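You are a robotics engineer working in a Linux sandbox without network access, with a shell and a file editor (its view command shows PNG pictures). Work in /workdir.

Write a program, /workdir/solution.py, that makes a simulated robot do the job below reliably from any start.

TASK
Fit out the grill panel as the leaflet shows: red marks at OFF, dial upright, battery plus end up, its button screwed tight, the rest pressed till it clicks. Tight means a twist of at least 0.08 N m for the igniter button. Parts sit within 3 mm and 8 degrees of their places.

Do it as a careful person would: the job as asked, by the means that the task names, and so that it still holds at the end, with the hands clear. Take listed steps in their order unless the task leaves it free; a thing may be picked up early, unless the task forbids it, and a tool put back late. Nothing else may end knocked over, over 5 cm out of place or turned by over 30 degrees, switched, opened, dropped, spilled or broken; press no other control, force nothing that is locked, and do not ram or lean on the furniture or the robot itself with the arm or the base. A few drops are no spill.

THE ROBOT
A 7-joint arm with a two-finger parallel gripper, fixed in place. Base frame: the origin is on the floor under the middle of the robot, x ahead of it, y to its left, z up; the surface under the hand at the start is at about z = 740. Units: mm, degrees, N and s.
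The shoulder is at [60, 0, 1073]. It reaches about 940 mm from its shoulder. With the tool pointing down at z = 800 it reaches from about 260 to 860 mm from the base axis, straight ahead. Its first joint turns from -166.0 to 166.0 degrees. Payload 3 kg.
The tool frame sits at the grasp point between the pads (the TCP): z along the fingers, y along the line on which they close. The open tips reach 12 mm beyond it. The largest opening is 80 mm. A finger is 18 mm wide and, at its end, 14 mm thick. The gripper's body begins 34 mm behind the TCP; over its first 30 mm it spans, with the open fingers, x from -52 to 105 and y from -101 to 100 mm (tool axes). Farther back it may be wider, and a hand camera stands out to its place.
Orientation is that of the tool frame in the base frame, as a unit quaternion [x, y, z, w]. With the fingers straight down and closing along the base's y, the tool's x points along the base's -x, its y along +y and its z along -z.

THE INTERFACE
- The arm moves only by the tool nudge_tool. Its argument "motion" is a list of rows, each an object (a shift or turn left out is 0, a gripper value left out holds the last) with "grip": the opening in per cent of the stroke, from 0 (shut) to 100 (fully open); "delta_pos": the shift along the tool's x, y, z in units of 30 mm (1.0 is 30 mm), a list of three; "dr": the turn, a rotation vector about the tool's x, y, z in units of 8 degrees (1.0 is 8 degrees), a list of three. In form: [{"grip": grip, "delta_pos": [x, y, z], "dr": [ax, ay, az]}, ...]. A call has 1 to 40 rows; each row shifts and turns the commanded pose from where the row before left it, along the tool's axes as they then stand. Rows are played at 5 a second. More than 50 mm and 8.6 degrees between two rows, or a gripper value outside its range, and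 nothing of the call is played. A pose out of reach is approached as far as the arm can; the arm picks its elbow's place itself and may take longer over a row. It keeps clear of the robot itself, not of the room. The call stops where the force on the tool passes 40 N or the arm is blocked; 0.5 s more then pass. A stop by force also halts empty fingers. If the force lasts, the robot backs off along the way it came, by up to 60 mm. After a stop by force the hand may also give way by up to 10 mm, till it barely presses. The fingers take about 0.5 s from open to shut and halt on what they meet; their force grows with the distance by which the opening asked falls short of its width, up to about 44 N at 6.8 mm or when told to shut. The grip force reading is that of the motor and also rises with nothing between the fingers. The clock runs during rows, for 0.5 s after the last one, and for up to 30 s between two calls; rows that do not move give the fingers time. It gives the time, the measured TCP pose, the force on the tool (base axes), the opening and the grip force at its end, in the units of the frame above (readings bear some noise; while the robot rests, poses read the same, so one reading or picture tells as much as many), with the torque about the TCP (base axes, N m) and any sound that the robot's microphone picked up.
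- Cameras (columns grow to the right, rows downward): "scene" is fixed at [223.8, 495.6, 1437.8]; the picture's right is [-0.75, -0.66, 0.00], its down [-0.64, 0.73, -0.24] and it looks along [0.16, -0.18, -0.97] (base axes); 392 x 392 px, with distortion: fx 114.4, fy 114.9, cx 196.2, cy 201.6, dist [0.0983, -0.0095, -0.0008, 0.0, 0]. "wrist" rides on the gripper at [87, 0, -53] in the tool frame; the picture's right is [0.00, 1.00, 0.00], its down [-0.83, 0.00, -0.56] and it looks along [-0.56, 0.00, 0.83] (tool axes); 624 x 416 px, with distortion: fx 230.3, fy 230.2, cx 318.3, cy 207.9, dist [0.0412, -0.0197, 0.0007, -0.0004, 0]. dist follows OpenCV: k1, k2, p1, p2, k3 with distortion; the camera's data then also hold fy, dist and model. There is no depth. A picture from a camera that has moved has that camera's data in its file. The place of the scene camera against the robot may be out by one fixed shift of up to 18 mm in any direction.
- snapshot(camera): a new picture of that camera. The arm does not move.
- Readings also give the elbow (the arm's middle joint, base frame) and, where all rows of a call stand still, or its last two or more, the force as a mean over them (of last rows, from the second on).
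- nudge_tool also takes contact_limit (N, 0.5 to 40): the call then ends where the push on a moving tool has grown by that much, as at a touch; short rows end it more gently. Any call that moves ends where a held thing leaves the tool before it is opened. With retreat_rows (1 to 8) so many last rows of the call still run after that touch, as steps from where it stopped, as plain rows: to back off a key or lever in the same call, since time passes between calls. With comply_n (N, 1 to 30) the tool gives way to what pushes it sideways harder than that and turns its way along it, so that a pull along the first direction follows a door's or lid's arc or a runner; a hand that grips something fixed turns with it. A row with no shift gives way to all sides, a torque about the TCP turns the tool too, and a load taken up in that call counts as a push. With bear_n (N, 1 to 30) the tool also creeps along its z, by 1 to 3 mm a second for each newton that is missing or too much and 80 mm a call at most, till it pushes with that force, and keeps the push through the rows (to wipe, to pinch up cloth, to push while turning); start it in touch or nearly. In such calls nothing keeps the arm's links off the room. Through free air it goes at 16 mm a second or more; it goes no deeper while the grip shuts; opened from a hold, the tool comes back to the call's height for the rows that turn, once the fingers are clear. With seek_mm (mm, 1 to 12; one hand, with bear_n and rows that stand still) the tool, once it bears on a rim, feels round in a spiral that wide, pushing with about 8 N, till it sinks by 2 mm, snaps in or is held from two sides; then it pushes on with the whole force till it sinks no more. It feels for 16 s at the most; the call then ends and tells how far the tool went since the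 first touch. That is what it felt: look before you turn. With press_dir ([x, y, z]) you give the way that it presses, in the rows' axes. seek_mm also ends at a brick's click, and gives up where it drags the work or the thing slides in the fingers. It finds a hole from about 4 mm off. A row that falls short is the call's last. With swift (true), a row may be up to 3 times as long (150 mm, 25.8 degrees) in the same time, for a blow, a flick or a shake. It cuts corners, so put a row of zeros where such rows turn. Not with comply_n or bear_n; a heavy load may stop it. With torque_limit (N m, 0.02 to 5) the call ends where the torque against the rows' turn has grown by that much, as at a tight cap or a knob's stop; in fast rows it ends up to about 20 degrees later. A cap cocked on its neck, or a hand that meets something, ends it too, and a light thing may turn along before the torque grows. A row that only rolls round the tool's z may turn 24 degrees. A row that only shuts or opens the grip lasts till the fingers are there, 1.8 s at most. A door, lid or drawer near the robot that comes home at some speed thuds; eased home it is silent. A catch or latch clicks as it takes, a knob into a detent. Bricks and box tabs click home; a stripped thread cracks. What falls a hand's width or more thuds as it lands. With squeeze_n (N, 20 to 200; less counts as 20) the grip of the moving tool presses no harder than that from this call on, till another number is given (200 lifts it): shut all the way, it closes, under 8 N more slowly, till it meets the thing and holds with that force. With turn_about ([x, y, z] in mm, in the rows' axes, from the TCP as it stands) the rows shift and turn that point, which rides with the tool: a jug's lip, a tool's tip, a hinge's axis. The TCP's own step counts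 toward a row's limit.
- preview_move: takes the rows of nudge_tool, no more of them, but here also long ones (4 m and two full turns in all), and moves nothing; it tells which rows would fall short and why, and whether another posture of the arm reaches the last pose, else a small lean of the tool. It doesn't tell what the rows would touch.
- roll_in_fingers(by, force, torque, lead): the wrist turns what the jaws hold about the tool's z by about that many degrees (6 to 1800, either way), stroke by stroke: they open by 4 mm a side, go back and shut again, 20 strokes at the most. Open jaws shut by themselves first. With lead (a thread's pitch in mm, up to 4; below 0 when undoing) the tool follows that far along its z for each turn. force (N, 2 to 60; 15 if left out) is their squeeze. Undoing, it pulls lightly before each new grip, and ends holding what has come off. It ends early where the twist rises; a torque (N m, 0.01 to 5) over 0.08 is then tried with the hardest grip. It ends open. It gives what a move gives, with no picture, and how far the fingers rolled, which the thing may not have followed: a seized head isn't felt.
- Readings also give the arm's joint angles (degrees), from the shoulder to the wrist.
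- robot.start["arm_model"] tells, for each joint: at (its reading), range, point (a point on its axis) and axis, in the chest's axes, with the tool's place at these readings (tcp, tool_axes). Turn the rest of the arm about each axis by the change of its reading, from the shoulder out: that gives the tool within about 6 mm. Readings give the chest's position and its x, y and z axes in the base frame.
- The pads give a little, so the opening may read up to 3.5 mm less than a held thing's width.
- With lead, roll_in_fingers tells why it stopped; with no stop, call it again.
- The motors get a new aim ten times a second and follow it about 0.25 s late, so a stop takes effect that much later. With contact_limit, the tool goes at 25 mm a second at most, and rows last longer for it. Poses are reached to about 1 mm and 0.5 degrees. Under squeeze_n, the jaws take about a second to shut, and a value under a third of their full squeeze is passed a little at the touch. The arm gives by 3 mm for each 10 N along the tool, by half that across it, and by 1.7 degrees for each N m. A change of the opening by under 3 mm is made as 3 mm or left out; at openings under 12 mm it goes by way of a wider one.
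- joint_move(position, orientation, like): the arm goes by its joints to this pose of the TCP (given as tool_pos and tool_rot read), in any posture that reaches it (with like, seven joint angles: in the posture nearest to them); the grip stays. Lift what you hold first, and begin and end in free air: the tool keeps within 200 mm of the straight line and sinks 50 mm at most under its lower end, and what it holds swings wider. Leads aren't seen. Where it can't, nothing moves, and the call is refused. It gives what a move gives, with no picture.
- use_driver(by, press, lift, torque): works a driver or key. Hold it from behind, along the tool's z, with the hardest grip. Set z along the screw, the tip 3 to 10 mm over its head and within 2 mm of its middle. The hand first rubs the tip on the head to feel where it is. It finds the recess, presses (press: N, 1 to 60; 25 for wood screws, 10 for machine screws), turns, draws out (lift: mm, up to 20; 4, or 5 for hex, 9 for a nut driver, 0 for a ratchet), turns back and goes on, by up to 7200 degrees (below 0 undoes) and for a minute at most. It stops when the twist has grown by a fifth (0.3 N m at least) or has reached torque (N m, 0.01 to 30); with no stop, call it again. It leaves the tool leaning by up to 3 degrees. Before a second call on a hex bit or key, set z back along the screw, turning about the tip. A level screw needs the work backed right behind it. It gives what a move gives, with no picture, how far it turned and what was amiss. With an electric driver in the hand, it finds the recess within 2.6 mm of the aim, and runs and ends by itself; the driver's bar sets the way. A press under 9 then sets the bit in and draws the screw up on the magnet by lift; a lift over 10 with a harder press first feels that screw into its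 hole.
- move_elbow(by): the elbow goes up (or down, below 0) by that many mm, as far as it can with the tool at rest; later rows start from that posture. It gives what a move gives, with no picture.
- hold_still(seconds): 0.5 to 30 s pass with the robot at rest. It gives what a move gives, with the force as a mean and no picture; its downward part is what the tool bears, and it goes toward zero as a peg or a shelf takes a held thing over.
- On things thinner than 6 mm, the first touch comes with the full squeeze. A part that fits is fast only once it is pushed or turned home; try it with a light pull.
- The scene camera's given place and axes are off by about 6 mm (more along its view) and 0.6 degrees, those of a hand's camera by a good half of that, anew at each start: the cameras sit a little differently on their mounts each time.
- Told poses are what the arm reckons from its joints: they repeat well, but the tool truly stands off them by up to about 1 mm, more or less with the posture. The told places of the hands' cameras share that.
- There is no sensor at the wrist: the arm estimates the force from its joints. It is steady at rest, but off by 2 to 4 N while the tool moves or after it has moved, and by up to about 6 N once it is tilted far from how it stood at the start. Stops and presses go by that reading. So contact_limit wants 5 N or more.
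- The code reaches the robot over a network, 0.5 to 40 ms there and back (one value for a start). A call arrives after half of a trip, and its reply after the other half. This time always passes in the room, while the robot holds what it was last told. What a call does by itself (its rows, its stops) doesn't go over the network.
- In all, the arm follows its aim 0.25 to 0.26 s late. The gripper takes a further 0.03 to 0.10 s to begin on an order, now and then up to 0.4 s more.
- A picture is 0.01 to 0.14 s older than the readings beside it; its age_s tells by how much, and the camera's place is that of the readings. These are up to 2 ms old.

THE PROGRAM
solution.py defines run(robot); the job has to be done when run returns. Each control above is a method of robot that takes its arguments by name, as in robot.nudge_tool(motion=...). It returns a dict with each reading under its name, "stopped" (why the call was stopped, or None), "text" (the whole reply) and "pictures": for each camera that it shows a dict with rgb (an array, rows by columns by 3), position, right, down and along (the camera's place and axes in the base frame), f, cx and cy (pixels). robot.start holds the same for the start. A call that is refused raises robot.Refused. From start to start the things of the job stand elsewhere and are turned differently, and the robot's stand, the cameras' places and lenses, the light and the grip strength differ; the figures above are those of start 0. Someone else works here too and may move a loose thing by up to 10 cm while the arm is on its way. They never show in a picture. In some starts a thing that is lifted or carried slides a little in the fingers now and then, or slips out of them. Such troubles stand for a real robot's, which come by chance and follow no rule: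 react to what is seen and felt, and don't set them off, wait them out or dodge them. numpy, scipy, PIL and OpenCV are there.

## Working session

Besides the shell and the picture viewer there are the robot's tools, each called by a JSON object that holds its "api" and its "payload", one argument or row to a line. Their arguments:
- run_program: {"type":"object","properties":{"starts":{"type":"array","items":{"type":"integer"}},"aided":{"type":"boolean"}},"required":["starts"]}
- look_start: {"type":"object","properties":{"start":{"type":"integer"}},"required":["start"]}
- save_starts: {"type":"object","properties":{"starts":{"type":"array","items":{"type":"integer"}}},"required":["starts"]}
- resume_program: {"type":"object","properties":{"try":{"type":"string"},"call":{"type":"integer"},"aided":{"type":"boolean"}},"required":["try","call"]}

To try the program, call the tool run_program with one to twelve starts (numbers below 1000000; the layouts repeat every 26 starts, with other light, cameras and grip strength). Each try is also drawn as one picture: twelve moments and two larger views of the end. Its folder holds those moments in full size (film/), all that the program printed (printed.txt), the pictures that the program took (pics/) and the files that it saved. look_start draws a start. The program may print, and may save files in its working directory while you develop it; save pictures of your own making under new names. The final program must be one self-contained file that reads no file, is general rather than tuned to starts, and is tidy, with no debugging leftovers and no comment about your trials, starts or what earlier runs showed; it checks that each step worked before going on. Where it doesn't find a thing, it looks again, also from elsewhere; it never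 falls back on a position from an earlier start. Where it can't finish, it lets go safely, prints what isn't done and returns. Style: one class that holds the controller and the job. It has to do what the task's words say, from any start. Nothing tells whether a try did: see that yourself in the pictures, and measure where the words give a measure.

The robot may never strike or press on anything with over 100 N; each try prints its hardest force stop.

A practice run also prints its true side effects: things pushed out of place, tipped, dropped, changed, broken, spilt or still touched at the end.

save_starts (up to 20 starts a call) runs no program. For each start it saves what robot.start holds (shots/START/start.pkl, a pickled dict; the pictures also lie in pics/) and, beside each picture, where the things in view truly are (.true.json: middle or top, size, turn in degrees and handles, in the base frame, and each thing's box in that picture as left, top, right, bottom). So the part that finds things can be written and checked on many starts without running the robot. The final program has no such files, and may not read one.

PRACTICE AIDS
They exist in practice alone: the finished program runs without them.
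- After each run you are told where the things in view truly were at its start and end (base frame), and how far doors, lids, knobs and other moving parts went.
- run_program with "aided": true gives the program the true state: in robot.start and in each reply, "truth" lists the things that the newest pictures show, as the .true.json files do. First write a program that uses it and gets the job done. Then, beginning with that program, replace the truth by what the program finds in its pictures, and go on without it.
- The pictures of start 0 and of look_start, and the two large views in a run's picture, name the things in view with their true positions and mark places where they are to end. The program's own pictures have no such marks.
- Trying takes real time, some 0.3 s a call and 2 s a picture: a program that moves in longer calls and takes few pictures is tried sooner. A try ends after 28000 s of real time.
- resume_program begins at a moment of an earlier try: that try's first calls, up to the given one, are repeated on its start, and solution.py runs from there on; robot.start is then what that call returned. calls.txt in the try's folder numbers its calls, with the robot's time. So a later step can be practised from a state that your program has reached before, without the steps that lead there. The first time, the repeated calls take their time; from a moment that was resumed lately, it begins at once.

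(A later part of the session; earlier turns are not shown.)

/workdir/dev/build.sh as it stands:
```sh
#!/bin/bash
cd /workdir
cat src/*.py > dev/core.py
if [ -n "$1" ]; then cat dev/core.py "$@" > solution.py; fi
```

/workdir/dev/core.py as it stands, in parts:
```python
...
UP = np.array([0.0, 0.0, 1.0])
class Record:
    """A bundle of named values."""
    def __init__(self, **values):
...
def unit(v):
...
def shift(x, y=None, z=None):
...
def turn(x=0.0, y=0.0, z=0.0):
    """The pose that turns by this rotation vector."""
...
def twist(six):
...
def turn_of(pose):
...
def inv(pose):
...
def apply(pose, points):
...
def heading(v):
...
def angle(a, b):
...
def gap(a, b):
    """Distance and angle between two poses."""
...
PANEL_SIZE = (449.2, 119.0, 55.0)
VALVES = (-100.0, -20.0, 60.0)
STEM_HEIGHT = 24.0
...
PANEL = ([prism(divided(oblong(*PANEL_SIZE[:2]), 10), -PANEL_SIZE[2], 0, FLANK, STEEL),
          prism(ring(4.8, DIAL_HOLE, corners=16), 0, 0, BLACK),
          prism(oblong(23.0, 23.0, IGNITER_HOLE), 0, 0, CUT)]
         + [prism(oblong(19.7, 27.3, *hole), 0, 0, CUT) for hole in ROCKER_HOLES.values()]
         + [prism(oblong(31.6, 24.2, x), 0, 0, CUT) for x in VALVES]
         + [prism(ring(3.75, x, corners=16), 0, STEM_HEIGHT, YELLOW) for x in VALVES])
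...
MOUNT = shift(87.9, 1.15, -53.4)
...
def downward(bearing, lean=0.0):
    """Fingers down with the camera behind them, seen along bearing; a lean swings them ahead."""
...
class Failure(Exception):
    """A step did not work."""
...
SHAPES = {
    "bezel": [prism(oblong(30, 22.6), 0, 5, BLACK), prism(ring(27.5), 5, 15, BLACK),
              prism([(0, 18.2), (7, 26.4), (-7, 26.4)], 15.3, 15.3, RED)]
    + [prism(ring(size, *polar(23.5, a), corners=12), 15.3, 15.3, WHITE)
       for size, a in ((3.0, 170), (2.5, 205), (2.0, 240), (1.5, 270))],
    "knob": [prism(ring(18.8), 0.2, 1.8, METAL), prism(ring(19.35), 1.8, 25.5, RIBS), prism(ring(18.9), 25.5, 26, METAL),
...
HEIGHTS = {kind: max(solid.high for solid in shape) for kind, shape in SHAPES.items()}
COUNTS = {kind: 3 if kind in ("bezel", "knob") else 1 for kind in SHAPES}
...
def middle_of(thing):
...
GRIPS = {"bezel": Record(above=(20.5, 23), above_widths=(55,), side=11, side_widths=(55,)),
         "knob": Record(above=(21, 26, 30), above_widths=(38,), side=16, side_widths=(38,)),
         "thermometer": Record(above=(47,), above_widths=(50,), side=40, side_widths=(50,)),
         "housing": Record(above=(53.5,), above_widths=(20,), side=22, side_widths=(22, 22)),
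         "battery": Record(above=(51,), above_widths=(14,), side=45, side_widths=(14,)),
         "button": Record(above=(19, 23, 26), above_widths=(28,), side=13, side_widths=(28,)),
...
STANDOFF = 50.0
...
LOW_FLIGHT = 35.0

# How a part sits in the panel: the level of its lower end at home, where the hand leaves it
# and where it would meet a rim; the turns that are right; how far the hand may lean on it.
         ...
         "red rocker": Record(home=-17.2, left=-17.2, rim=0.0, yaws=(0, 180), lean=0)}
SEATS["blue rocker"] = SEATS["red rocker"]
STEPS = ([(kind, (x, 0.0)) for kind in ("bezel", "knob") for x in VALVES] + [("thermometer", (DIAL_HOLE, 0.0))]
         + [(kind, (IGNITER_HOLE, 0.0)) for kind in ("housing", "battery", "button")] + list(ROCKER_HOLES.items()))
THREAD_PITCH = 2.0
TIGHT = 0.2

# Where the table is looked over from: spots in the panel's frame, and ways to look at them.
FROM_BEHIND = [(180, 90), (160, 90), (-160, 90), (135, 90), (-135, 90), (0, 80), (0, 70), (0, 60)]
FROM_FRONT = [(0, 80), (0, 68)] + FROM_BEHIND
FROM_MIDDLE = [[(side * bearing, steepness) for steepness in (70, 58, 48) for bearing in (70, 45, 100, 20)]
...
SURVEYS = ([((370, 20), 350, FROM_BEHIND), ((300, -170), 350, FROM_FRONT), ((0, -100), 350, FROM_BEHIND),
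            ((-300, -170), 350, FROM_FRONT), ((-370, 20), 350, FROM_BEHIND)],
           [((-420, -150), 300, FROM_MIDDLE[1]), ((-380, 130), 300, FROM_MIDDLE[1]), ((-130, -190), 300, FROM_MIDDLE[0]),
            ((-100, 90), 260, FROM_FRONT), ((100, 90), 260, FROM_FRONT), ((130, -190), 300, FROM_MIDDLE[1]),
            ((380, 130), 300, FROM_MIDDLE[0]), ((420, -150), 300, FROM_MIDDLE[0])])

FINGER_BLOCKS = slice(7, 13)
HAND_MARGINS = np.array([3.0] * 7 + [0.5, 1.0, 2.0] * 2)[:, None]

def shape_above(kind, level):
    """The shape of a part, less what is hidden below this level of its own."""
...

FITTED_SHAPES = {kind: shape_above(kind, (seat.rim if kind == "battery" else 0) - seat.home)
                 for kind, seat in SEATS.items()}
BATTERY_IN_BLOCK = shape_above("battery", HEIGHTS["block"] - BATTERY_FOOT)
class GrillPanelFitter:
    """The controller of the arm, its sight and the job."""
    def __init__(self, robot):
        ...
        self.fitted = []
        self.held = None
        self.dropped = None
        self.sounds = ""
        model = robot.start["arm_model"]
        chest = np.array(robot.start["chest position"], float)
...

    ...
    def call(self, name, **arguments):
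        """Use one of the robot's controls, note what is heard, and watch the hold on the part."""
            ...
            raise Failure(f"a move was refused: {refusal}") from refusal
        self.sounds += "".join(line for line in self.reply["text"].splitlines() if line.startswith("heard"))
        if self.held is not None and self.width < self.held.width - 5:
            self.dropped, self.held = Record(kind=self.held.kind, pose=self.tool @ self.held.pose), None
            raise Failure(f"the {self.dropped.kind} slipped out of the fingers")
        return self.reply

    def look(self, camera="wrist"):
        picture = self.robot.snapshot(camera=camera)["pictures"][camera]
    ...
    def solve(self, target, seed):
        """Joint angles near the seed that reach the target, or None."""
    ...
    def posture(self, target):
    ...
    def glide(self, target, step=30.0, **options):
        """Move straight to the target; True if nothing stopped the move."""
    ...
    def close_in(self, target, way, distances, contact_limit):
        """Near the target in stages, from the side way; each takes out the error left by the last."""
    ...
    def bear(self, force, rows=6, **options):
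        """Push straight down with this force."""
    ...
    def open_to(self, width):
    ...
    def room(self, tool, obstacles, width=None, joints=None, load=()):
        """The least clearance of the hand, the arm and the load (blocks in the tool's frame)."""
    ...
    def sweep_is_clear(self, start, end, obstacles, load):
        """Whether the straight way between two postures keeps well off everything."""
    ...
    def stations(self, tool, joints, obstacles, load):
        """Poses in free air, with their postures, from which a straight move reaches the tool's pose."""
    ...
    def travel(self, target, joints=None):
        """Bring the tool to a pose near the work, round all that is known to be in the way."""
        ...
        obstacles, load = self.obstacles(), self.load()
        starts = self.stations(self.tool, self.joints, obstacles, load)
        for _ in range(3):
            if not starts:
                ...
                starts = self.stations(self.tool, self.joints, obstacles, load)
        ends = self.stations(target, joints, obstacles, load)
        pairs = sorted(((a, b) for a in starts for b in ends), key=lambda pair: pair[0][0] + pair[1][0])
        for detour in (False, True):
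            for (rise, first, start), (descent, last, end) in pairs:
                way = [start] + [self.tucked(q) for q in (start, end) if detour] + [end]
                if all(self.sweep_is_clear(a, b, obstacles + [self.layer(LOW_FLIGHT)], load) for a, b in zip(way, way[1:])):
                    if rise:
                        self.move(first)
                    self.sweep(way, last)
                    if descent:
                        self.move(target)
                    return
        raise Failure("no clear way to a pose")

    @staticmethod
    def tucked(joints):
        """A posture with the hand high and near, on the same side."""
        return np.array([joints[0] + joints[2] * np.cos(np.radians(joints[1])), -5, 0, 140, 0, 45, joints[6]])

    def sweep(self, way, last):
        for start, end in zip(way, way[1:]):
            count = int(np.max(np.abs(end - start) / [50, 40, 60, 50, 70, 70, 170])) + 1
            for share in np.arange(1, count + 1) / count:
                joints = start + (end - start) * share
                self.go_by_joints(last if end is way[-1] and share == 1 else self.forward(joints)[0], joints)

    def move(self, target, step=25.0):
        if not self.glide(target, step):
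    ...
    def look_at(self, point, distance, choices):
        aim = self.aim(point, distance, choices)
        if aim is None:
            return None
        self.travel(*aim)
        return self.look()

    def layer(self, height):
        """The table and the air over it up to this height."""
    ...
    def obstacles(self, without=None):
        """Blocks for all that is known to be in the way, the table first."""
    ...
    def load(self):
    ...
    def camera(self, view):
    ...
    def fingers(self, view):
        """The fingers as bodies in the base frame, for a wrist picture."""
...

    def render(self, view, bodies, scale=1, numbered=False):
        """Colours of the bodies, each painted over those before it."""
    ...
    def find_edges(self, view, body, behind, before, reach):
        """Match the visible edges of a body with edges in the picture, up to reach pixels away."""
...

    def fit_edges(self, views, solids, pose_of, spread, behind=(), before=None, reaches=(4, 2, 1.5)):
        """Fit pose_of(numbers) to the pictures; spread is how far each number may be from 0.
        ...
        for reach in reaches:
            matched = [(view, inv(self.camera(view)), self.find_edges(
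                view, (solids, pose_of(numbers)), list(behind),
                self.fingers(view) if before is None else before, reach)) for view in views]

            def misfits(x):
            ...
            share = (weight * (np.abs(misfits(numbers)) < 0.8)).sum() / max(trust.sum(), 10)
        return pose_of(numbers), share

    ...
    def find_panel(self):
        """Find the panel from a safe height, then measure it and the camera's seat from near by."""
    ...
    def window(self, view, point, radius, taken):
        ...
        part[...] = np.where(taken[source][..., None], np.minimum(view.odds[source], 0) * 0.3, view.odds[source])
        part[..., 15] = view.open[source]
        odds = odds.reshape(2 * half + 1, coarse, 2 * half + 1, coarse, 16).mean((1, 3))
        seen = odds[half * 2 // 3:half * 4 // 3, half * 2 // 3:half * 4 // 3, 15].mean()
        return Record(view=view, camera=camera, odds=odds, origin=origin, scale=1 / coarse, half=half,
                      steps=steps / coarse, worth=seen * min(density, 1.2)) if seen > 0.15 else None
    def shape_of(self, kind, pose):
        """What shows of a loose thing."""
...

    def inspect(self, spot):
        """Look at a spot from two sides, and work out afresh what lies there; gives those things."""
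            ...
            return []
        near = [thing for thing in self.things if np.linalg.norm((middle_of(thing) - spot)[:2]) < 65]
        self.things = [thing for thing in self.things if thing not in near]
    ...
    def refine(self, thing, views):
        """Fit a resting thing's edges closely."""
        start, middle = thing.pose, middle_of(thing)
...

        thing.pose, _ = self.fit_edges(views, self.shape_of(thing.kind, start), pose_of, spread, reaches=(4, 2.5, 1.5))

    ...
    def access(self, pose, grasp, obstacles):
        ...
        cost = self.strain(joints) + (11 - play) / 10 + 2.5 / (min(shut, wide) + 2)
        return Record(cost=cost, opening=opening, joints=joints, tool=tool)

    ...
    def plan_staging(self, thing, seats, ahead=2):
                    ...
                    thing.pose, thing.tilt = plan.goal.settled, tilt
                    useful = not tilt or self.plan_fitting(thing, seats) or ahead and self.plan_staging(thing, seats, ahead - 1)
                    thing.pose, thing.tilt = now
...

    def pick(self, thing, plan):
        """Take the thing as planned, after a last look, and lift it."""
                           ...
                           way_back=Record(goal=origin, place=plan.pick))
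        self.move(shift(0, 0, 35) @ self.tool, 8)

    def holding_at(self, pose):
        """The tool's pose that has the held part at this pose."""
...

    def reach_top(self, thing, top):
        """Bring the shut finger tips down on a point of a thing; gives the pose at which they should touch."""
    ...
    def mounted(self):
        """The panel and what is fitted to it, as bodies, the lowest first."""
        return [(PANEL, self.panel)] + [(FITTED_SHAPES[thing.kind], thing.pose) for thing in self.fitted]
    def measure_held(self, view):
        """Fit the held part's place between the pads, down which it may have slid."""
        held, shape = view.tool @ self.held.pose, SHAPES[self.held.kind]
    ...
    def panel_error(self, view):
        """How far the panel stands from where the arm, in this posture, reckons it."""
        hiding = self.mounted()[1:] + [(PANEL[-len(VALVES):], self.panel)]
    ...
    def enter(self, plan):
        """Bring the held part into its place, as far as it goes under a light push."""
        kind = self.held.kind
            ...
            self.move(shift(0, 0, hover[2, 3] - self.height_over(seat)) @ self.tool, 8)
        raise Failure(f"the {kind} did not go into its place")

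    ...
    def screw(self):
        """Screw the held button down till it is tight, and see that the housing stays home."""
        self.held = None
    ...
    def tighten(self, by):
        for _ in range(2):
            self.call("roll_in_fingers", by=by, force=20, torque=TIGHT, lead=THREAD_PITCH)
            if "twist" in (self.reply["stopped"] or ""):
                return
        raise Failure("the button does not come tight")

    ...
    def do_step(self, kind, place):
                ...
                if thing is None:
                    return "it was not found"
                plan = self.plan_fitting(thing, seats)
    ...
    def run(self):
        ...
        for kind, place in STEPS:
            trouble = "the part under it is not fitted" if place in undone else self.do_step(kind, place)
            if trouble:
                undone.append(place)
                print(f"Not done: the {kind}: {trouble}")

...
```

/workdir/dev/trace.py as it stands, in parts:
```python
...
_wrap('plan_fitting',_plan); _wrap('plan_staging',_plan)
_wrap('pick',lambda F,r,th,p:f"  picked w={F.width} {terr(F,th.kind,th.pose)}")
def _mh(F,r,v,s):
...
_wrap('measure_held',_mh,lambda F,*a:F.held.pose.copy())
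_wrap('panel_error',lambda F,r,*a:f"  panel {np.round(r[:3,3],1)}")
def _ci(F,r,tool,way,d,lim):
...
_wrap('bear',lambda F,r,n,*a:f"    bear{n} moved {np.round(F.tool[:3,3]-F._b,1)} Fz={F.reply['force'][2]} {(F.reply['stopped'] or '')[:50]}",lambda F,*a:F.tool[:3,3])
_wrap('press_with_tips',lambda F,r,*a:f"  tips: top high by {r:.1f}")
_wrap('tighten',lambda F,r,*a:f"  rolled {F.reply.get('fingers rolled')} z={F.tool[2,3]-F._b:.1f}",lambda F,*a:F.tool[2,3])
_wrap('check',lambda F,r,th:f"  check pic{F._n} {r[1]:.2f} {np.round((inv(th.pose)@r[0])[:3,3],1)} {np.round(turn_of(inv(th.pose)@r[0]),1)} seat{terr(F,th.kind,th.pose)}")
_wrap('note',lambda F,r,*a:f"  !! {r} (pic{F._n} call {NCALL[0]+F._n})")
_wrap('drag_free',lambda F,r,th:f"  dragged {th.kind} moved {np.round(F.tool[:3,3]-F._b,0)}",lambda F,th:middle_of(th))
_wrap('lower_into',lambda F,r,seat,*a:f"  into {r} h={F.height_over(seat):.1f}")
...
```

```bash
cd /workdir && cat > src/g_job.py <<'E'
    # ------------------------------------------------------------- fitting

    def mounted(self, without=None):
        """The panel and what is fitted to it, as bodies, the lowest first."""
        return [(PANEL, self.panel)] + [(FITTED_SHAPES[part.kind], part.pose) for part in self.fitted if part is not without]

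    def measure_held(self, view):
        """Fit the held part's place between the pads, down which it may have slid."""
        kind, held = self.held.kind, view.tool @ self.held.pose
        pads = shift(apply(view.tool, [0, 0, 3])) @ turn(z=heading(view.tool[:3, 1]) - 90)
        spin = 4.0 if len(GRIPS[kind].above_widths) == 1 else 0.3

        def fit(start, side, height, reaches=(7, 4, 2, 1.5)):
            return self.fit_edges([view], SHAPES[kind], lambda x: pads @ twist(x[:6]) @ inv(pads) @ start @ turn(z=x[6]),
                                  np.array([side, 0.3, height, 0.2, 1.0, 0.01, spin]), self.mounted(), reaches=reaches)

        still = fit(held, 0.3, 0.15, (4, 2, 1.5))
        slid = max((fit(shift(0, 0, -slide) @ held, 0.3, 1.5) for slide in (3, 6, 9, 13)), key=lambda seen: seen.share)
        best = slid if slid.share > still.share + 0.04 else still
        free = fit(best.pose, 2.0, 1.5)
        best = free if free.share > best.share + 0.06 else best
        if best.share < 0.4:
            raise Failure(f"the {kind} hangs askew in the fingers")
        self.held.pose = inv(view.tool) @ best.pose

    def panel_error(self, view):
        """How far the panel stands from where the arm, in this posture, reckons it."""
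        hiding = self.mounted()[1:] + [(PANEL[-len(VALVES):], self.panel), (SHAPES[self.held.kind], view.tool @ self.held.pose)]
        seen = self.fit_edges([view], PANEL[:-len(VALVES)], lambda x: shift(x) @ self.panel, np.array([0.2, 0.2, 0.1]),
                              before=hiding, reaches=(3, 1.5))
        return seen.pose @ inv(self.panel)

    def height_over(self, seat):
        return (self.tool @ self.held.pose)[2, 3] - seat[2, 3]

    def lower_into(self, seat, rim, width):
        """Lower the held part, feeling for the way wherever it is stopped; True once the seat has caught it."""
        caught = SEATS[self.held.kind].caught
        depth = 0 if self.held.kind == "battery" else -4
        self.close_in(self.holding_at(seat), UP, (rim + 13, rim + 7, rim + 2.5, depth), 8)
        for _ in range(3):
            met = self.height_over(seat)
            if met < caught:
                return True
            self.bear(12, seek_mm=width)
            if self.clicked or self.height_over(seat) < caught:
                return True
            if self.height_over(seat) > met - 1.8:
                break
            self.glide(shift(0, 0, depth - self.height_over(seat)) @ self.tool, 2.5, contact_limit=8)
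        return False

    def enter(self, plan):
        """Bring the held part into its place, as far as it goes under a light push."""
        kind = self.held.kind
        rim = SEATS[kind].rim - SEATS[kind].left
        hover = shift(0, 0, rim + (32 if kind == "bezel" else 22))
        self.carry(hover @ plan.goal.pose, plan.place.joints)
        for attempt, yaw in enumerate((0, 0, 3, -3)):
            view = self.look()
            self.measure_held(view)
            seat = self.panel_error(view) @ plan.goal.pose @ turn(z=yaw)
            self.glide(hover @ self.holding_at(seat), 8)
            if self.lower_into(seat, rim, 3 + min(attempt, 2)):
                return
            self.move(shift(0, 0, hover[2, 3] - self.height_over(seat)) @ self.tool, 8)
        self.mishaps.append(plan.place.tool)
        raise Failure(f"the {kind} did not go into its place")

    def press(self, most):
        """Push down, harder and harder, till a click is heard or the hardest push moves nothing."""
        for force in (15, 23, most, most, most):
            before = self.tool[2, 3]
            self.bear(force, 8)
            if self.clicked or force == most and before - self.tool[2, 3] < 0.7:
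                break
        self.bear(6)

    def press_with_tips(self, part):
        """Press on top of a part with the finger tips, and note how low it then sits."""
        tool = self.reach_top(part, apply(part.pose, [0, 0, HEIGHTS[part.kind]]))
        self.press(SEATS[part.kind].push)
        part.pose = shift(0, 0, self.tool[2, 3] - tool[2, 3]) @ part.pose
        self.move(shift(0, 0, STANDOFF) @ self.tool)

    def screw(self):
        """Screw the held button down till it is tight, and see that the housing stays home."""
        self.held = None
        self.tighten(1440)
        self.open_to(0)
        self.press(SEATS["button"].push)
        self.tighten(90)

    def tighten(self, by):
        for _ in range(2):
            stopped = self.call("roll_in_fingers", by=by, force=20, torque=TIGHT, lead=THREAD_PITCH)["stopped"] or ""
            if "twist" in stopped:
                return
            if "nothing" in stopped:
                break
        raise Failure("the button does not come tight")

    def leave_in(self, kind, seat):
        """From now on, reckon with a part in this seat."""
        home = seat.pose @ shift(0, 0, SEATS[kind].home - SEATS[kind].left)
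        self.placed = Record(kind=kind, pose=home, home=home, seat=seat, tilt=0, fast=False, presses=0)
        self.fitted.append(self.placed)

    def fit(self, thing, plan):
        """Take a part, put it in its seat and push or screw it home."""
        kind, seat = thing.kind, plan.goal
        in_seat = thing is self.placed and thing.pose[2, 3] - seat.pose[2, 3] < SEATS[kind].caught
        self.grip(thing, plan)
        self.placed, self.clicked = None, False
        if in_seat:
            skew = turn_of(inv(thing.pose) @ seat.pose)[2]
            self.glide(thing.pose @ turn(z=skew) @ inv(thing.pose) @ self.tool, torque_limit=0.6)
        else:
            self.lift()
            self.enter(plan)
        if kind not in ("battery", "button"):
            self.press(SEATS[kind].push)
        self.leave_in(kind, seat)
        if kind == "button":
            self.screw()
        self.placed.fast = self.clicked or not SEATS[kind].clicks
        self.let_go(plan.place.opening)

    def fit_seated(self, part, views, high, skew=0.0):
        """Fit the pictures of a part in its seat, starting from this height and turn."""
        start, seat = part.home @ shift(0, 0, high) @ turn(z=skew), SEATS[part.kind]
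        shape = shape_above(part.kind, seat.hidden - seat.home - high)
        play = np.array([0.2, 0.2, 2, 0.3, 0.3, 8]) if high < 3 else np.array([1, 1, 2, 2, 2, 8])
        seen = self.fit_edges(views, shape, lambda x: start @ twist(x), play, self.mounted(part), reaches=(7, 4, 2, 1.5))
        seen.high = seen.pose[2, 3] - part.home[2, 3]
        seen.skew = turn_of(inv(part.home) @ seen.pose)[2] if len(seat.yaws) < 5 else 0.0
        return seen

    def examine(self, part):
        """How a part sits in its seat; if it does not look right at once, it is measured from two more sides."""
        seen = self.fit_seated(part, [self.look()], 0)
        if seen.share > 0.6 and abs(seen.high) < FLUSH and abs(seen.skew) < STRAIGHT:
            return seen
        seat = SEATS[part.kind]
        views = self.views_of(apply(part.home, [0, 0, HEIGHTS[part.kind]]), 150)
        if not views:
            return seen
        seen = max((self.fit_seated(part, views, high) for high in np.arange(0, seat.rim - seat.home + 4, 4)),
                   key=lambda other: other.share)
        return max([seen] + [self.fit_seated(part, views, seen.high, skew) for skew in (-12, 12)], key=lambda other: other.share)

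    def settle(self, part):
        """See that the part is home and straight, and help it where it is not; True if all is well."""
        seat, seen = SEATS[part.kind], self.examine(part)
        if seen.share < 0.42:
            self.fitted.remove(part)
            self.placed, self.dropped = None, part
            raise Failure(f"the {part.kind} is not in its place")
        part.pose = seen.pose
        straight = abs(seen.skew) < STRAIGHT
        if straight and seen.high < (2.5 if part.presses or not seat.clicks else FLUSH) and part.fast:
            part.pose = part.home
            return True
        if straight and seat.clicks and seen.high < seat.caught and part.presses < 2:
            part.presses += 1
            self.press_with_tips(part)
            part.fast = self.clicked or part.pose[2, 3] - part.home[2, 3] < 0.7 or part.presses == 2
            return False
        plan = self.plan_fitting(part, [part.seat])
        if plan is None:
            raise Failure(f"the {part.kind} does not sit right and cannot be gripped")
        self.unclear.append(middle_of(part))
        self.fit(part, plan)
        return False

    # ------------------------------------------------------------- the job

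    def missing(self, kind):
        return COUNTS[kind] - sum(thing.kind == kind for thing in self.things + self.fitted)

    def recover(self, seats):
        """After a mishap: put aside what is held, and see where a dropped part has gone."""
        if self.held is not None:
            self.put_aside()
        if self.dropped is None:
            return
        dropped, self.dropped = self.dropped, None
        spot = middle_of(dropped)
        seat = min(seats, key=lambda seat: gap(seat.pose, dropped.pose)[1])
        if not hasattr(dropped, "seat") and np.linalg.norm((spot - seat.pose[:3, 3])[:2]) < 15:
            self.leave_in(dropped.kind, seat)
            self.placed.fast = dropped.kind in ("bezel", "battery")
            return
        self.inspect(np.r_[spot[:2], self.level_under(spot) + 15])
        for looks in SURVEYS:
            if self.missing(dropped.kind) > 0:
                self.survey(looks)

    def bring(self, thing, seats):
        """Fit a loose part if it lies well for that, else make it lie better."""
        plan = self.plan_fitting(thing, seats)
        if plan is not None:
            self.fit(thing, plan)
            return
        plan = self.plan_staging(thing, seats)
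        if plan is None:
            self.drag_free(thing)
        else:
            self.grip(thing, plan)
            self.lift()
            self.set_down(plan)

    def do_step(self, kind, place):
        """Fit one part; gives what stopped that, if anything."""
        seats = [Record(pose=self.panel @ shift(*place, SEATS[kind].left) @ turn(z=yaw), cost=0.0) for yaw in SEATS[kind].yaws]
        trouble = "it could not be brought home"
        self.placed = self.dropped = None
        for _ in range(TRIES):
            try:
                self.recover(seats)
                if self.placed is None:
                    thing = self.find(kind)
                    if thing is None:
                        return "it was not found"
                    self.bring(thing, seats)
                if self.placed is not None and self.settle(self.placed):
                    return None
            except Failure as failure:
                trouble = str(failure)
        return trouble

    def withdraw(self):
        """End with empty fingers, well clear of the work."""
        try:
            if self.held is not None:
                self.put_aside()
            self.back_off()
        except Failure as failure:
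            print(f"Not done: clearing the hand away: {failure}")

    def run(self):
        try:
            self.find_panel()
            self.survey(SURVEYS[0])
        except Failure as failure:
            print(f"Not done: the whole job: {failure}")
            return
        undone = []
        for kind, place in STEPS:
            trouble = "the part under it is not fitted" if place in undone else self.do_step(kind, place)
            if trouble:
                undone.append(place)
                print(f"Not done: the {kind}: {trouble}")
        self.withdraw()


def run(robot):
    GrillPanelFitter(robot).run()
E
python3 - <<'E'
def sub(p,a,b,n=1):
    s=open(p).read(); assert s.count(a)>=1,(p,a); open(p,'w').write(s.replace(a,b) if n==0 else s.replace(a,b,n))
def between(p,a,b,new):
    s=open(p).read(); i=s.index(a); j=s.index(b,i); open(p,'w').write(s[:i]+new+s[j:])
between('src/a_parts.py',"# How a part sits in the panel","SEATS[\"blue rocker\"]",'''
def seat_of(home, rim, yaws, left=None, caught=4.0, hidden=0.0, push=30, clicks=True, lean=0):
    """How a part sits in the panel.

    The levels of its lower end at home, where it would meet a rim and where the hand leaves it; how
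    near that the seat has caught it; the level below which it is hidden; the turns that are right;
    the hardest push that it is given; how far the hand may lean on it.
    """
    return Record(home=home, rim=rim, yaws=yaws, left=home if left is None else left, caught=caught,
                  hidden=hidden, push=push, clicks=clicks, lean=lean)


SEATS = {"bezel": seat_of(-5.0, 0.0, (0,), caught=2.5, push=23, clicks=False),
         "knob": seat_of(10.0, STEM_HEIGHT, (0,)),
         "thermometer": seat_of(-31.0, 0.0, (0,), caught=15.0, lean=36),
         "housing": seat_of(-35.0, 0.0, (0, 90, 180, 270)),
         "battery": seat_of(-30.0, 17.0, range(0, 360, 30), left=-18.0, hidden=17.0, clicks=False, lean=50),
         "button": seat_of(5.5, 17.0, range(0, 360, 30), left=11.5, caught=2.5, push=23, clicks=False),
         "red rocker": seat_of(-17.2, 0.0, (0, 180))}
''')
sub('src/a_parts.py','''FITTED_SHAPES = {kind: shape_above(kind, (seat.rim if kind == "battery" else 0) - seat.home)
                 for kind, seat in SEATS.items()}''','''FITTED_SHAPES = {kind: shape_above(kind, seat.hidden - seat.home) for kind, seat in SEATS.items()}''')
sub('src/a_parts.py',"TIGHT = 0.2\n","TIGHT = 0.2\nFLUSH = 1.4\nSTRAIGHT = 5.0\nTRIES = 16\n")
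p='src/b_motion.py'
sub(p,'''        self.sounds = ""\n''','''        self.placed = None\n        self.clicked = False\n        self.unclear = []\n        self.mishaps = []\n''')
between(p,"        self.sounds += ","        return self.reply\n\n    def look",'''        self.clicked |= any(line.startswith("heard") and "snap" in line for line in self.reply["text"].splitlines())
        if self.held is not None and "left the tool" in (self.reply["stopped"] or ""):
            self.reply = self.robot.hold_still(seconds=0.8)
        if self.held is not None and self.width < self.held.width - 5:
            kind, self.held.width = self.held.kind, self.width
            if self.width < 1.2:
                self.dropped, self.held = Record(kind=kind, pose=self.tool @ self.held.pose), None
            raise Failure(f"the {kind} slipped in the fingers")
''')
sub(p,"self.held is not None and self.width < self.held.width - 5:","self.held is not None and self.width < max(self.held.width - 5, 1.2):")
p='src/b_travel.py'
between(p,"        starts = self.stations(self.tool, self.joints, obstacles, load)\n        for _","    @staticmethod\n    def tucked",'''        ends = self.stations(target, joints, obstacles, load)
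        for _ in range(4 if ends else 0):
            starts = self.stations(self.tool, self.joints, obstacles, load)
            pairs = sorted(((a, b) for a in starts for b in ends), key=lambda pair: pair[0][0] + pair[1][0])
            for detour in (False, True):
                for (rise, first, start), (descent, last, end) in pairs:
                    way = [start] + [self.tucked(q) for q in (start, end) if detour] + [end]
                    if all(self.sweep_is_clear(a, b, obstacles + [self.layer(LOW_FLIGHT)], load) for a, b in zip(way, way[1:])):
                        if rise:
                            self.move(first)
                        self.sweep(way, last)
                        if descent:
                            self.move(target)
                        return
            self.back_off()
        raise Failure("no clear way to a pose")

    def back_off(self):
        """Rise a little, and toward the middle of the arm's reach if there is room."""
        outward = (self.tool[:3, 3] - self.shoulder) * [1, 1, 0]
        rise = UP * np.clip(self.table_z + 300 - self.tool[2, 3], 0, 40)
        level = unit(outward) * np.clip(520 - np.linalg.norm(outward), -50, 50)
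        target = max((shift(step) @ self.tool for step in (rise + level, rise)),
                     key=lambda tool: min(self.room(tool, self.obstacles(), load=self.load()), 15))
        self.glide(target, 5, contact_limit=20)

''')
sub(p,'''        aim = self.aim(point, distance, choices)
        if aim is None:
            return None
        self.travel(*aim)
        return self.look()''','''        """A picture of the point, or None where the camera cannot get to see it."""
        aim = self.aim(point, distance, choices)
        if aim is None:
            return None
        try:
            self.travel(*aim)
        except Failure:
            return None
        return self.look()''')
p='src/c_vision.py'
sub(p,"behind=(), before=None, reaches","behind=(), before=(), reaches")
sub(p,'''            matched = [(view, inv(self.camera(view)), self.find_edges(
                view, (solids, pose_of(numbers)), list(behind),
                self.fingers(view) if before is None else before, reach)) for view in views]
''','''            body = (solids, pose_of(numbers))
            matched = [(view, inv(self.camera(view)), self.find_edges(
                view, body, list(behind), self.screens(view, body[1][:3, 3]) + list(before) + self.fingers(view), reach))
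                for view in views]
''')
sub(p,"        return pose_of(numbers), share","        return Record(pose=pose_of(numbers), share=share)")
sub(p,"    def render(self",'''    def screens(self, view, point):
        """The panel and its parts, if they may hide a point on the table beside it."""
        eye, spot = apply(inv(self.panel), [self.camera(view)[:3, 3], point])
        half = np.array(PANEL_SIZE[:2]) / 2
        beside = np.abs(spot[:2]) > half
        return self.mounted() if spot[2] < 0 and beside.any() and np.all((eye[:2] * np.sign(spot[:2]) < half)[beside]) else []

    def render(self''')
p='src/e_parts.py'
sub(p,'''        part[..., 15] = view.open[source]
''','''        part[..., 15] = view.open[source]
        if point[2] < self.panel[2, 3]:
            part[view.on_panel[source]] = 0
''')
between(p,"    def inspect(self, spot):","        near = [thing",'''    def views_of(self, spot, nearest):
        """Pictures of a spot from two sides, from as near as there is room."""
        outward = heading(spot - self.shoulder)
        views = []
        for distance in (nearest, nearest, nearest + 60, nearest + 60, nearest + 130):
            fresh = [(outward + bearing, steepness) for bearing, steepness in CLOSE_LOOKS if all(
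                angle((downward(outward + bearing, 56 - steepness) @ MOUNT)[:3, 2], view.told[:3, 2]) > 27 for view in views)]
            view = self.look_at(spot, distance, fresh) if len(views) < 2 else None
            if view is not None:
                views.append(view)
        return views

    def inspect(self, spot):
        """Look at a spot, and work out afresh what lies there; gives those things."""
        views = self.views_of(spot, 190)
        if not views:
            return []
''')
sub('src/a_parts.py',"\nFINGER_BLOCKS",'''CLOSE_LOOKS = [(0, 80), (0, 68), (30, 72), (-30, 72), (70, 62), (-70, 62), (110, 62), (-110, 62), (45, 55), (-45, 55),
               (180, 80), (150, 68), (-150, 68), (0, 56), (60, 80), (-60, 80), (25, 46), (-25, 46), (0, 44)]

FINGER_BLOCKS''')
sub(p,'''        thing.pose, _ = self.fit_edges(views, self.shape_of(thing.kind, start), pose_of, spread, reaches=(4, 2.5, 1.5))''',
'''        seen = self.fit_edges(views, self.shape_of(thing.kind, start), pose_of, spread, reaches=(4, 2.5, 1.5))
        thing.pose = seen.pose
        return seen.share''')
sub(p,'"""Fit a resting thing\'s edges closely."""','"""Fit a resting thing\'s edges closely; gives the share of them that was found."""')
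p='src/f_grasp.py'
sub(p,'''        return Record(cost=cost, opening''','''        cost += 2 * sum(distance < 10 and turned < 25 for distance, turned in (gap(tool, bad) for bad in self.mishaps))
        return Record(cost=cost, opening''')
sub(p,"useful = not tilt or self.plan","useful = tilt == 0 < now[1] or self.plan")
between(p,"    def pick(self","    def holding_at",'''    def confirm(self, thing):
        """A last look before the grasp, unless such a look has already misled at this spot."""
        before = middle_of(thing)
        if any(np.linalg.norm(before - spot) < 6 for spot in self.unclear):
            return
        view = self.look()
        self.forget_moved([view])
        self.explain([view], before, 110)
        if thing not in self.things or self.refine(thing, [view]) < 0.3 or np.linalg.norm(middle_of(thing) - before) > 3.5:
            self.unclear.append(before)
            raise Failure(f"the {thing.kind} is no longer where it was")

    def grip(self, thing, plan):
        """Close the fingers on the thing as planned."""
        self.open_to(plan.pick.opening)
        back = plan.pick.tool @ shift(0, 0, -STANDOFF)
        self.travel(back, self.solve(back, plan.pick.joints))
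        self.confirm(thing)
        tool = thing.pose @ plan.grasp.pose
        if self.room(tool, self.obstacles(without=thing)[1:]) < -1:
            raise Failure(f"something has come too near the {thing.kind}")
        reached = self.close_in(tool, -tool[:3, 2], (22, 8, 0), 10)
        pose = inv(self.tool) @ thing.pose
        if reached:
            self.open_to(0)
        if not reached or abs(self.width + 1 - plan.grasp.width) > 3.5:
            self.mishaps.append(tool)
            self.open_to(plan.pick.opening)
            self.move(back, 10)
            raise Failure(f"the {thing.kind} was missed" if reached else f"the fingers met something by the {thing.kind}")
        self.things, self.fitted = ([other for other in group if other is not thing] for group in (self.things, self.fitted))
        self.held = Record(kind=thing.kind, pose=shift(0, -apply(pose, plan.grasp.centre)[1], 0) @ pose, width=self.width)

    def lift(self):
        self.move(shift(0, 0, 35) @ self.tool, 8)

''')
sub(p,'''        self.held = None
        self.open_to(opening)
''','''        self.held = None
        self.open_to(opening)
''')
sub(p,"    def reach_top(self",'''    def put_aside(self):
        """Leave the held part on a free spot of the table, the way it hangs in the fingers."""
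        part, opening = Record(kind=self.held.kind, pose=self.tool @ self.held.pose), min(80, self.width + 24)
        at = self.tool[:3, 3]
        for by in (0, 45, -45, 90, -90, 135, -135, 180):
            for spot in self.free_spots(part):
                tool = shift(spot) @ turn(z=heading(spot - self.shoulder) - heading(at - self.shoulder) + by) @ shift(-at) @ self.tool
                tool = shift(0, 0, -self.room(tool, [self.layer(0)], load=self.load())) @ tool
                above = shift(0, 0, 45) @ tool
                joints = self.posture(above) if self.room(tool, self.obstacles()[1:], opening) > 5 else None
                if joints is not None and self.solve(tool, joints) is not None:
                    self.travel(above, joints)
                    self.close_in(tool, UP, (-6,), 6)
                    self.dropped = Record(kind=part.kind, pose=self.tool @ self.held.pose, tilt=0, rolls=False, score=0.0)
                    self.things.append(self.dropped)
                    self.let_go(opening)
                    return
        raise Failure(f"there is no room to put the {part.kind} down")

    def reach_top(self''')
sub(p,'''        self.move(shift(0, 0, 35) @ self.tool, 8)
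''','''        self.move(shift(0, 0, 35) @ self.tool, 8)
''')
s=open(p).read(); s=s[:s.rindex("        self.move(shift(0, 0, 35) @ self.tool, 8)")]+"        self.lift()\n\n"; open(p,'w').write(s)
E
dev/build.sh && python3 -m pyflakes dev/core.py 2>&1 | head; python3 -c "import sys; sys.path.insert(0,'dev'); import core"
```

```text
python3.13: No module named pyflakes
```

```bash
cd /workdir && python3 - <<'E'
def sub(p,a,b,n=1):
    s=open(p).read(); assert s.count(a)>=1,(p,a); open(p,'w').write(s.replace(a,b,n))
def between(p,a,b,new):
    s=open(p).read(); i=s.index(a); j=s.index(b,i); open(p,'w').write(s[:i]+new+s[j:])
p='src/g_job.py'
sub(p,'''            self.placed, self.dropped = None, part
''','''            self.placed = None
            self.search_for(part)
''')
between(p,"    def recover(self, seats):","    def bring",'''    def search_for(self, lost):
        """See where a part has gone: first where it was last, then all over."""
        spot = middle_of(lost)
        self.inspect(np.r_[spot[:2], self.level_under(spot) + 15])
        for looks in SURVEYS:
            if self.missing(lost.kind) > 0:
                self.survey(looks)

    def recover(self, seats):
        """After a mishap: put aside what is held, and follow up a dropped part, which may be in its seat."""
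        if self.held is not None:
            self.put_aside()
        if self.dropped is not None:
            dropped, self.dropped = self.dropped, None
            seat = min(seats, key=lambda seat: gap(seat.pose, dropped.pose)[1])
            if np.linalg.norm((middle_of(dropped) - seat.pose[:3, 3])[:2]) < 15:
                self.leave_in(dropped.kind, seat)
                self.placed.fast = dropped.kind in ("bezel", "battery")
            else:
                self.search_for(dropped)

''')
p='dev/trace.py'
between(p,"_wrap('pick'","_wrap('panel_error'",'''_wrap('grip',lambda F,r,th,p:f"  picked w={F.width} {terr(F,th.kind,th.pose)}")
_fe=GrillPanelFitter.fit_edges
def _fe2(self,*a,**k):
    r=_fe(self,*a,**k); self._sh=getattr(self,'_sh',[])[-11:]+[round(float(r.share),2)]; return r
GrillPanelFitter.fit_edges=_fe2
def _mh(F,r,v):
    d=inv(F._b)@F.held.pose
    return f"  held pic{F._n} {F._sh[-6:]} {np.round(F._b[:3,:3]@d[:3,3],1)} {np.round(turn_of(d),1)} {terr(F,F.held.kind,v.tool@F.held.pose)}"
_wrap('measure_held',_mh,lambda F,*a:F.held.pose.copy())
_wrap('confirm',lambda F,r,th:f"  confirm {F._sh[-1]} moved {np.round(middle_of(th)-F._b,1)}",lambda F,th:middle_of(th))
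''')
between(p,"_wrap('press_with_tips'","_wrap('tighten'",'''_wrap('press_with_tips',lambda F,r,th:f"  tips: top high by {th.pose[2,3]-th.home[2,3]:.1f}")
''')
between(p,"_wrap('check'","_wrap('drag_free'",'''_wrap('examine',lambda F,r,th:f"  check pic{F._n} {r.share:.2f} high {r.high:.1f} skew {r.skew:.1f} seat{terr(F,th.kind,th.home)}")
_FF=[None]
def _finit(self,m):
    Exception.__init__(self,m); F=_FF[0]
    print(f"  !! {m} (pic{getattr(F,'_n',0)} call {NCALL[0]+getattr(F,'_n',0)})")
Failure.__init__=_finit
_wrap('recover',lambda *a:None,lambda F,*a:_FF.__setitem__(0,F))
_wrap('put_aside',lambda F,r:"  put aside")
''')
E
dev/build.sh; cat > /tmp/t.py <<'E'
import sys; sys.path.insert(0,'/workdir/dev')
from theld import *
from collections import defaultdict
R=defaultdict(list); N=defaultdict(list)
for r in ['030_start53','030_start56','030_start70','030_start73']:
    step=0; last=None
    for l in open(f'/workdir/runs/{r}/log.txt'):
        if l.startswith('==='): step+=1
        m=re.match(r'  held pic(\d+)',l)
        m=re.match(r'  check pic(\d+)',l)
        if not m: continue
        F,v=pic(r,int(m.group(1))); F.fitted=ck(f'/workdir/runs/{r}/step{step}.ck').fitted
        kind,place=STEPS[step]
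        home=F.panel@shift(*place,SEATS[kind].home); part=Record(kind=kind,home=home,pose=home)
        s=F.fit_seated(part,[v],0); R[kind].append('%.2f/%.1f/%.0f'%(s.share,s.high,s.skew))
        # empty seats in the calibration pictures
    V=[pic(r,n)[1] for n in (2,3,4,5,6)]; F.fitted=[]
    for kind,place in STEPS[2:4]+STEPS[6:]:
        home=F.panel@shift(*place,SEATS[kind].home); part=Record(kind=kind,home=home,pose=home); st=SEATS[kind]
        W=sorted(V,key=lambda v:np.linalg.norm(v.told[:3,3]-home[:3,3]))[:2]
        N[kind].append('%.2f'%max(F.fit_seated(part,W,h).share for h in np.arange(0,st.rim-st.home+4,4)))
for k in R: print(k,' '.join(R[k]),'| empty',' '.join(N[k]))
F=ck('/workdir/runs/030_start56/travel277.ck')
def glide(t,*a,**k):
    q=F.solve(t,F.joints); F.reply.update(tool_pos=t[:3,3],tool_rot=Rotation.from_matrix(t[:3,:3]).as_quat()); F.reply['joint angles']=q; print('glide',t[:3,3].round(),q.round()); return True
F.glide=glide; F.sweep=lambda w,l:print('sweep',len(w)); F.move=lambda *a:None
F.travel(*F.extra)
E
OMP_NUM_THREADS=1 python3 /tmp/t.py
```

```text
bezel 0.99/0.7/0 0.97/0.5/0 0.99/0.8/0 0.97/0.4/-0 0.96/0.3/-0 0.98/0.6/0 0.97/0.3/1 0.99/0.4/0 0.94/0.5/0 0.96/0.3/0 0.98/0.3/0 0.95/0.2/-0 | empty 0.07 0.08 0.07 0.06
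knob 0.80/0.4/0 0.75/0.4/3 0.34/-3.7/9 0.72/0.3/2 0.80/0.3/-1 0.74/0.6/2 0.78/0.5/3 0.56/0.2/-1 0.73/0.1/-1 0.65/0.6/1 0.29/-4.5/12 | empty 0.07 0.11 0.08 0.05
housing 0.96/0.1/0 0.95/0.7/0 0.96/0.4/-1 | empty 0.31 0.31 0.31 0.33
battery 0.80/1.2/0 0.84/0.2/0 0.97/0.8/0 | empty 0.11 0.12 0.25 0.11
red rocker 0.96/0.4/0 0.94/0.4/-0 | empty 0.26 0.22 0.29 0.28
blue rocker 0.99/-0.2/1 0.91/0.8/0 0.96/0.4/-0 | empty 0.25 0.26 0.28 0.22
thermometer 0.85/2.0/-1 | empty 0.03 0.05 0.03 0.02
button 0.97/0.5/0 | empty 0.12 0.15 0.11 0.11
glide [427. 331. 838.] [113.  37. -57. 148.  22.  -1.  50.]
sweep 2
```

```bash
cd /workdir && cat > /tmp/t2.py <<'E'
import sys; sys.path.insert(0,'/workdir/dev')
from theld import *
from collections import defaultdict
R=defaultdict(list)
for r in ['030_start53','030_start56','030_start70','030_start73']:
    step=0; seen=set()
    L=open(f'/workdir/runs/{r}/log.txt').readlines()
    for i,l in enumerate(L):
        if l.startswith('==='): step+=1
        m=re.match(r'  found (.*) tilt (\d+) r=(\d+) pic(\d+)',l)
        if not m or 'plan' not in L[i+1]: continue
        kind,tilt,n=m.group(1),int(m.group(2)),int(m.group(4))
        key=(step,tilt,int(m.group(3))//20)
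        if key in seen and kind!='housing': continue
        seen.add(key)
        try: F,v=pic(r,n+1)
        except IndexError: continue
        V=[pic(r,n-1)[1],pic(r,n)[1]]; C=ck(f'/workdir/runs/{r}/step{step}.ck'); F.fitted=C.fitted
        t=nearest(V[1],kind,F.camera(V[1])[:3,3]+190*F.camera(V[1])[:3,2]); spot=np.array(t['centre'],float)
        F.things=[x for x in C.things if x.kind!=kind and np.linalg.norm(middle_of(x)-spot)>65]
        found=[x for x in F.explain(V,spot,190) if x.kind==kind and np.linalg.norm(middle_of(x)-spot)<30]
        if not found: print('not found',r,n,kind); continue
        th=found[0]; s0=F.refine(th,V); e0=err(F,V[1],kind,th.pose); b=middle_of(th)
        F.forget_moved([v]); gone=th not in F.things
        s=F.refine(th,[v]); e=err(F,v,kind,th.pose); d=np.linalg.norm(middle_of(th)-b)
        R[kind,th.tilt].append('%.2f>%.2f/%.1f%s%s'%(s0,s,d,'GONE(%s %d)'%(r[-2:],n+1) if gone or s<.3 or d>3.5 else '',' y%.0f>%.0f'%(e0[3],e[3]) if kind=='housing' else ''))
for k in sorted(R): print(k,' '.join(R[k]))
E
OMP_NUM_THREADS=1 timeout 560 python3 /tmp/t2.py
```

```text
not found 030_start56 59 thermometer
('battery', 0) 0.67>0.70/0.3 0.68>0.73/0.1 0.65>0.66/0.4
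('bezel', 0) 0.78>0.82/0.6 0.77>0.89/0.2 0.85>0.89/0.5 0.77>0.98/0.6 0.91>0.79/0.6 0.79>0.61/1.3 0.87>0.96/0.5 0.70>0.85/0.4 0.80>0.89/0.2 0.83>0.88/0.5 0.80>0.87/0.6 0.79>0.90/0.4 0.74>0.06/1.3GONE(73 24) 0.75>0.81/0.6
('blue rocker', 0) 0.86>0.95/0.3 0.89>0.99/0.3 0.99>0.99/0.3
('blue rocker', 81) 0.91>0.80/0.4 0.81>0.73/0.5 0.96>0.99/0.7 0.75>0.72/0.3 0.90>0.77/0.6
('button', 0) 0.94>0.96/0.5 0.96>0.97/0.4 0.97>0.98/0.6 0.91>0.98/0.6 0.96>0.97/0.3 0.98>0.96/0.3
('button', 90) 0.75>0.90/0.6 0.86>0.95/0.5 0.76>0.90/0.7 0.39>0.41/3.9GONE(70 153) 0.88>0.93/0.6
('button', 180) 0.95>0.75/0.6
('housing', 0) 0.95>0.96/0.4 y0>0 0.92>0.95/0.3 y-6>-0 0.97>0.99/0.2 y-0>-0 0.95>1.00/0.1 y1>-1 1.00>0.91/0.2 y1>0 0.98>0.92/0.2 y0>-1 1.00>0.99/0.2 y0>-0
('housing', 83) 0.94>0.74/0.6 y-3>-1 0.97>0.96/0.5 y3>2 0.93>0.93/0.8 y3>2 0.68>0.88/0.5 y-1>-1 0.96>0.98/0.6 y-3>-3
('knob', 0) 0.84>0.92/0.5 0.78>0.79/0.2 0.85>0.88/0.3 0.85>0.91/0.3 0.85>0.81/0.5 0.78>0.92/1.5 0.83>0.85/0.6 0.75>0.87/0.4 0.84>0.86/0.4 0.83>0.84/0.3 0.83>0.87/0.5 0.82>0.92/0.2 0.83>0.78/0.4 0.81>0.83/0.2
('red rocker', 0) 0.98>0.88/0.1 0.90>0.97/0.2 0.95>0.84/0.6 0.99>0.93/0.7
('red rocker', 81) 0.82>0.79/0.2 0.80>0.76/0.2 0.77>0.81/0.6 0.93>0.99/0.5 0.89>0.82/0.3
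('thermometer', 0) 0.82>0.85/0.1
('thermometer', 54) 0.71>0.78/0.5 0.78>0.83/0.2 0.65>0.64/0.3 0.78>0.83/0.3 0.74>0.77/0.4
('thermometer', 90) 0.61>0.46/0.6 0.57>0.42/0.2
('thermometer', 180) 0.55>0.68/0.7 0.75>0.66/1.1 0.61>0.71/0.5 0.58>0.65/1.5GONE(56 79) 0.55>0.44/0.3 0.57>0.68/0.8
```

```bash
cd /workdir && python3 - <<'E'
def sub(p,a,b,n=1):
    s=open(p).read(); assert s.count(a)>=1,(p,a); open(p,'w').write(s.replace(a,b,n))
p='src/g_job.py'
sub(p,"play, self.mounted(part), reaches=(7, 4, 2, 1.5))","play, self.mounted(part))")
sub(p,"np.arange(0, seat.rim - seat.home + 4, 4)","np.arange(0, seat.rim - seat.home + 3, 3)")
sub(p,"for skew in (-12, 12)]","for skew in (-16, -8, 8, 16)]")
sub(p,"seen.share < 0.42","seen.share < 0.48")
sub(p,"if high < 3 else","if high < 2 else")
E
dev/build.sh dev/dbg.py dev/trace.py; sed -i 's/^    V=\[pic/    continue\n    V=[pic/; /^F=ck/,$d' /tmp/t.py; OMP_NUM_THREADS=1 python3 /tmp/t.py; python3 -c "import solution"
```

```text
bezel 0.99/0.7/0 0.97/0.5/0 0.99/0.8/0 0.97/0.4/-0 0.96/0.3/-0 0.98/0.6/0 0.96/0.3/1 0.99/0.4/0 0.94/0.5/0 0.96/0.3/0 0.98/0.3/0 0.95/0.2/-0 | empty 
knob 0.81/0.5/1 0.74/0.4/3 0.77/0.6/1 0.73/0.3/3 0.80/0.4/-1 0.74/0.6/2 0.77/0.5/3 0.77/0.2/-0 0.75/0.1/-1 0.65/0.6/1 0.80/0.5/-1 | empty 
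housing 0.96/0.1/0 0.95/0.7/0 0.96/0.3/-1 | empty 
battery 0.75/1.0/0 0.80/0.0/0 0.93/0.7/0 | empty 
red rocker 0.96/0.4/0 0.94/0.4/0 | empty 
blue rocker 0.99/-0.2/1 0.91/0.8/0 0.95/0.4/-0 | empty 
thermometer 0.85/2.0/-0 | empty 
button 0.97/0.5/0 | empty 
```

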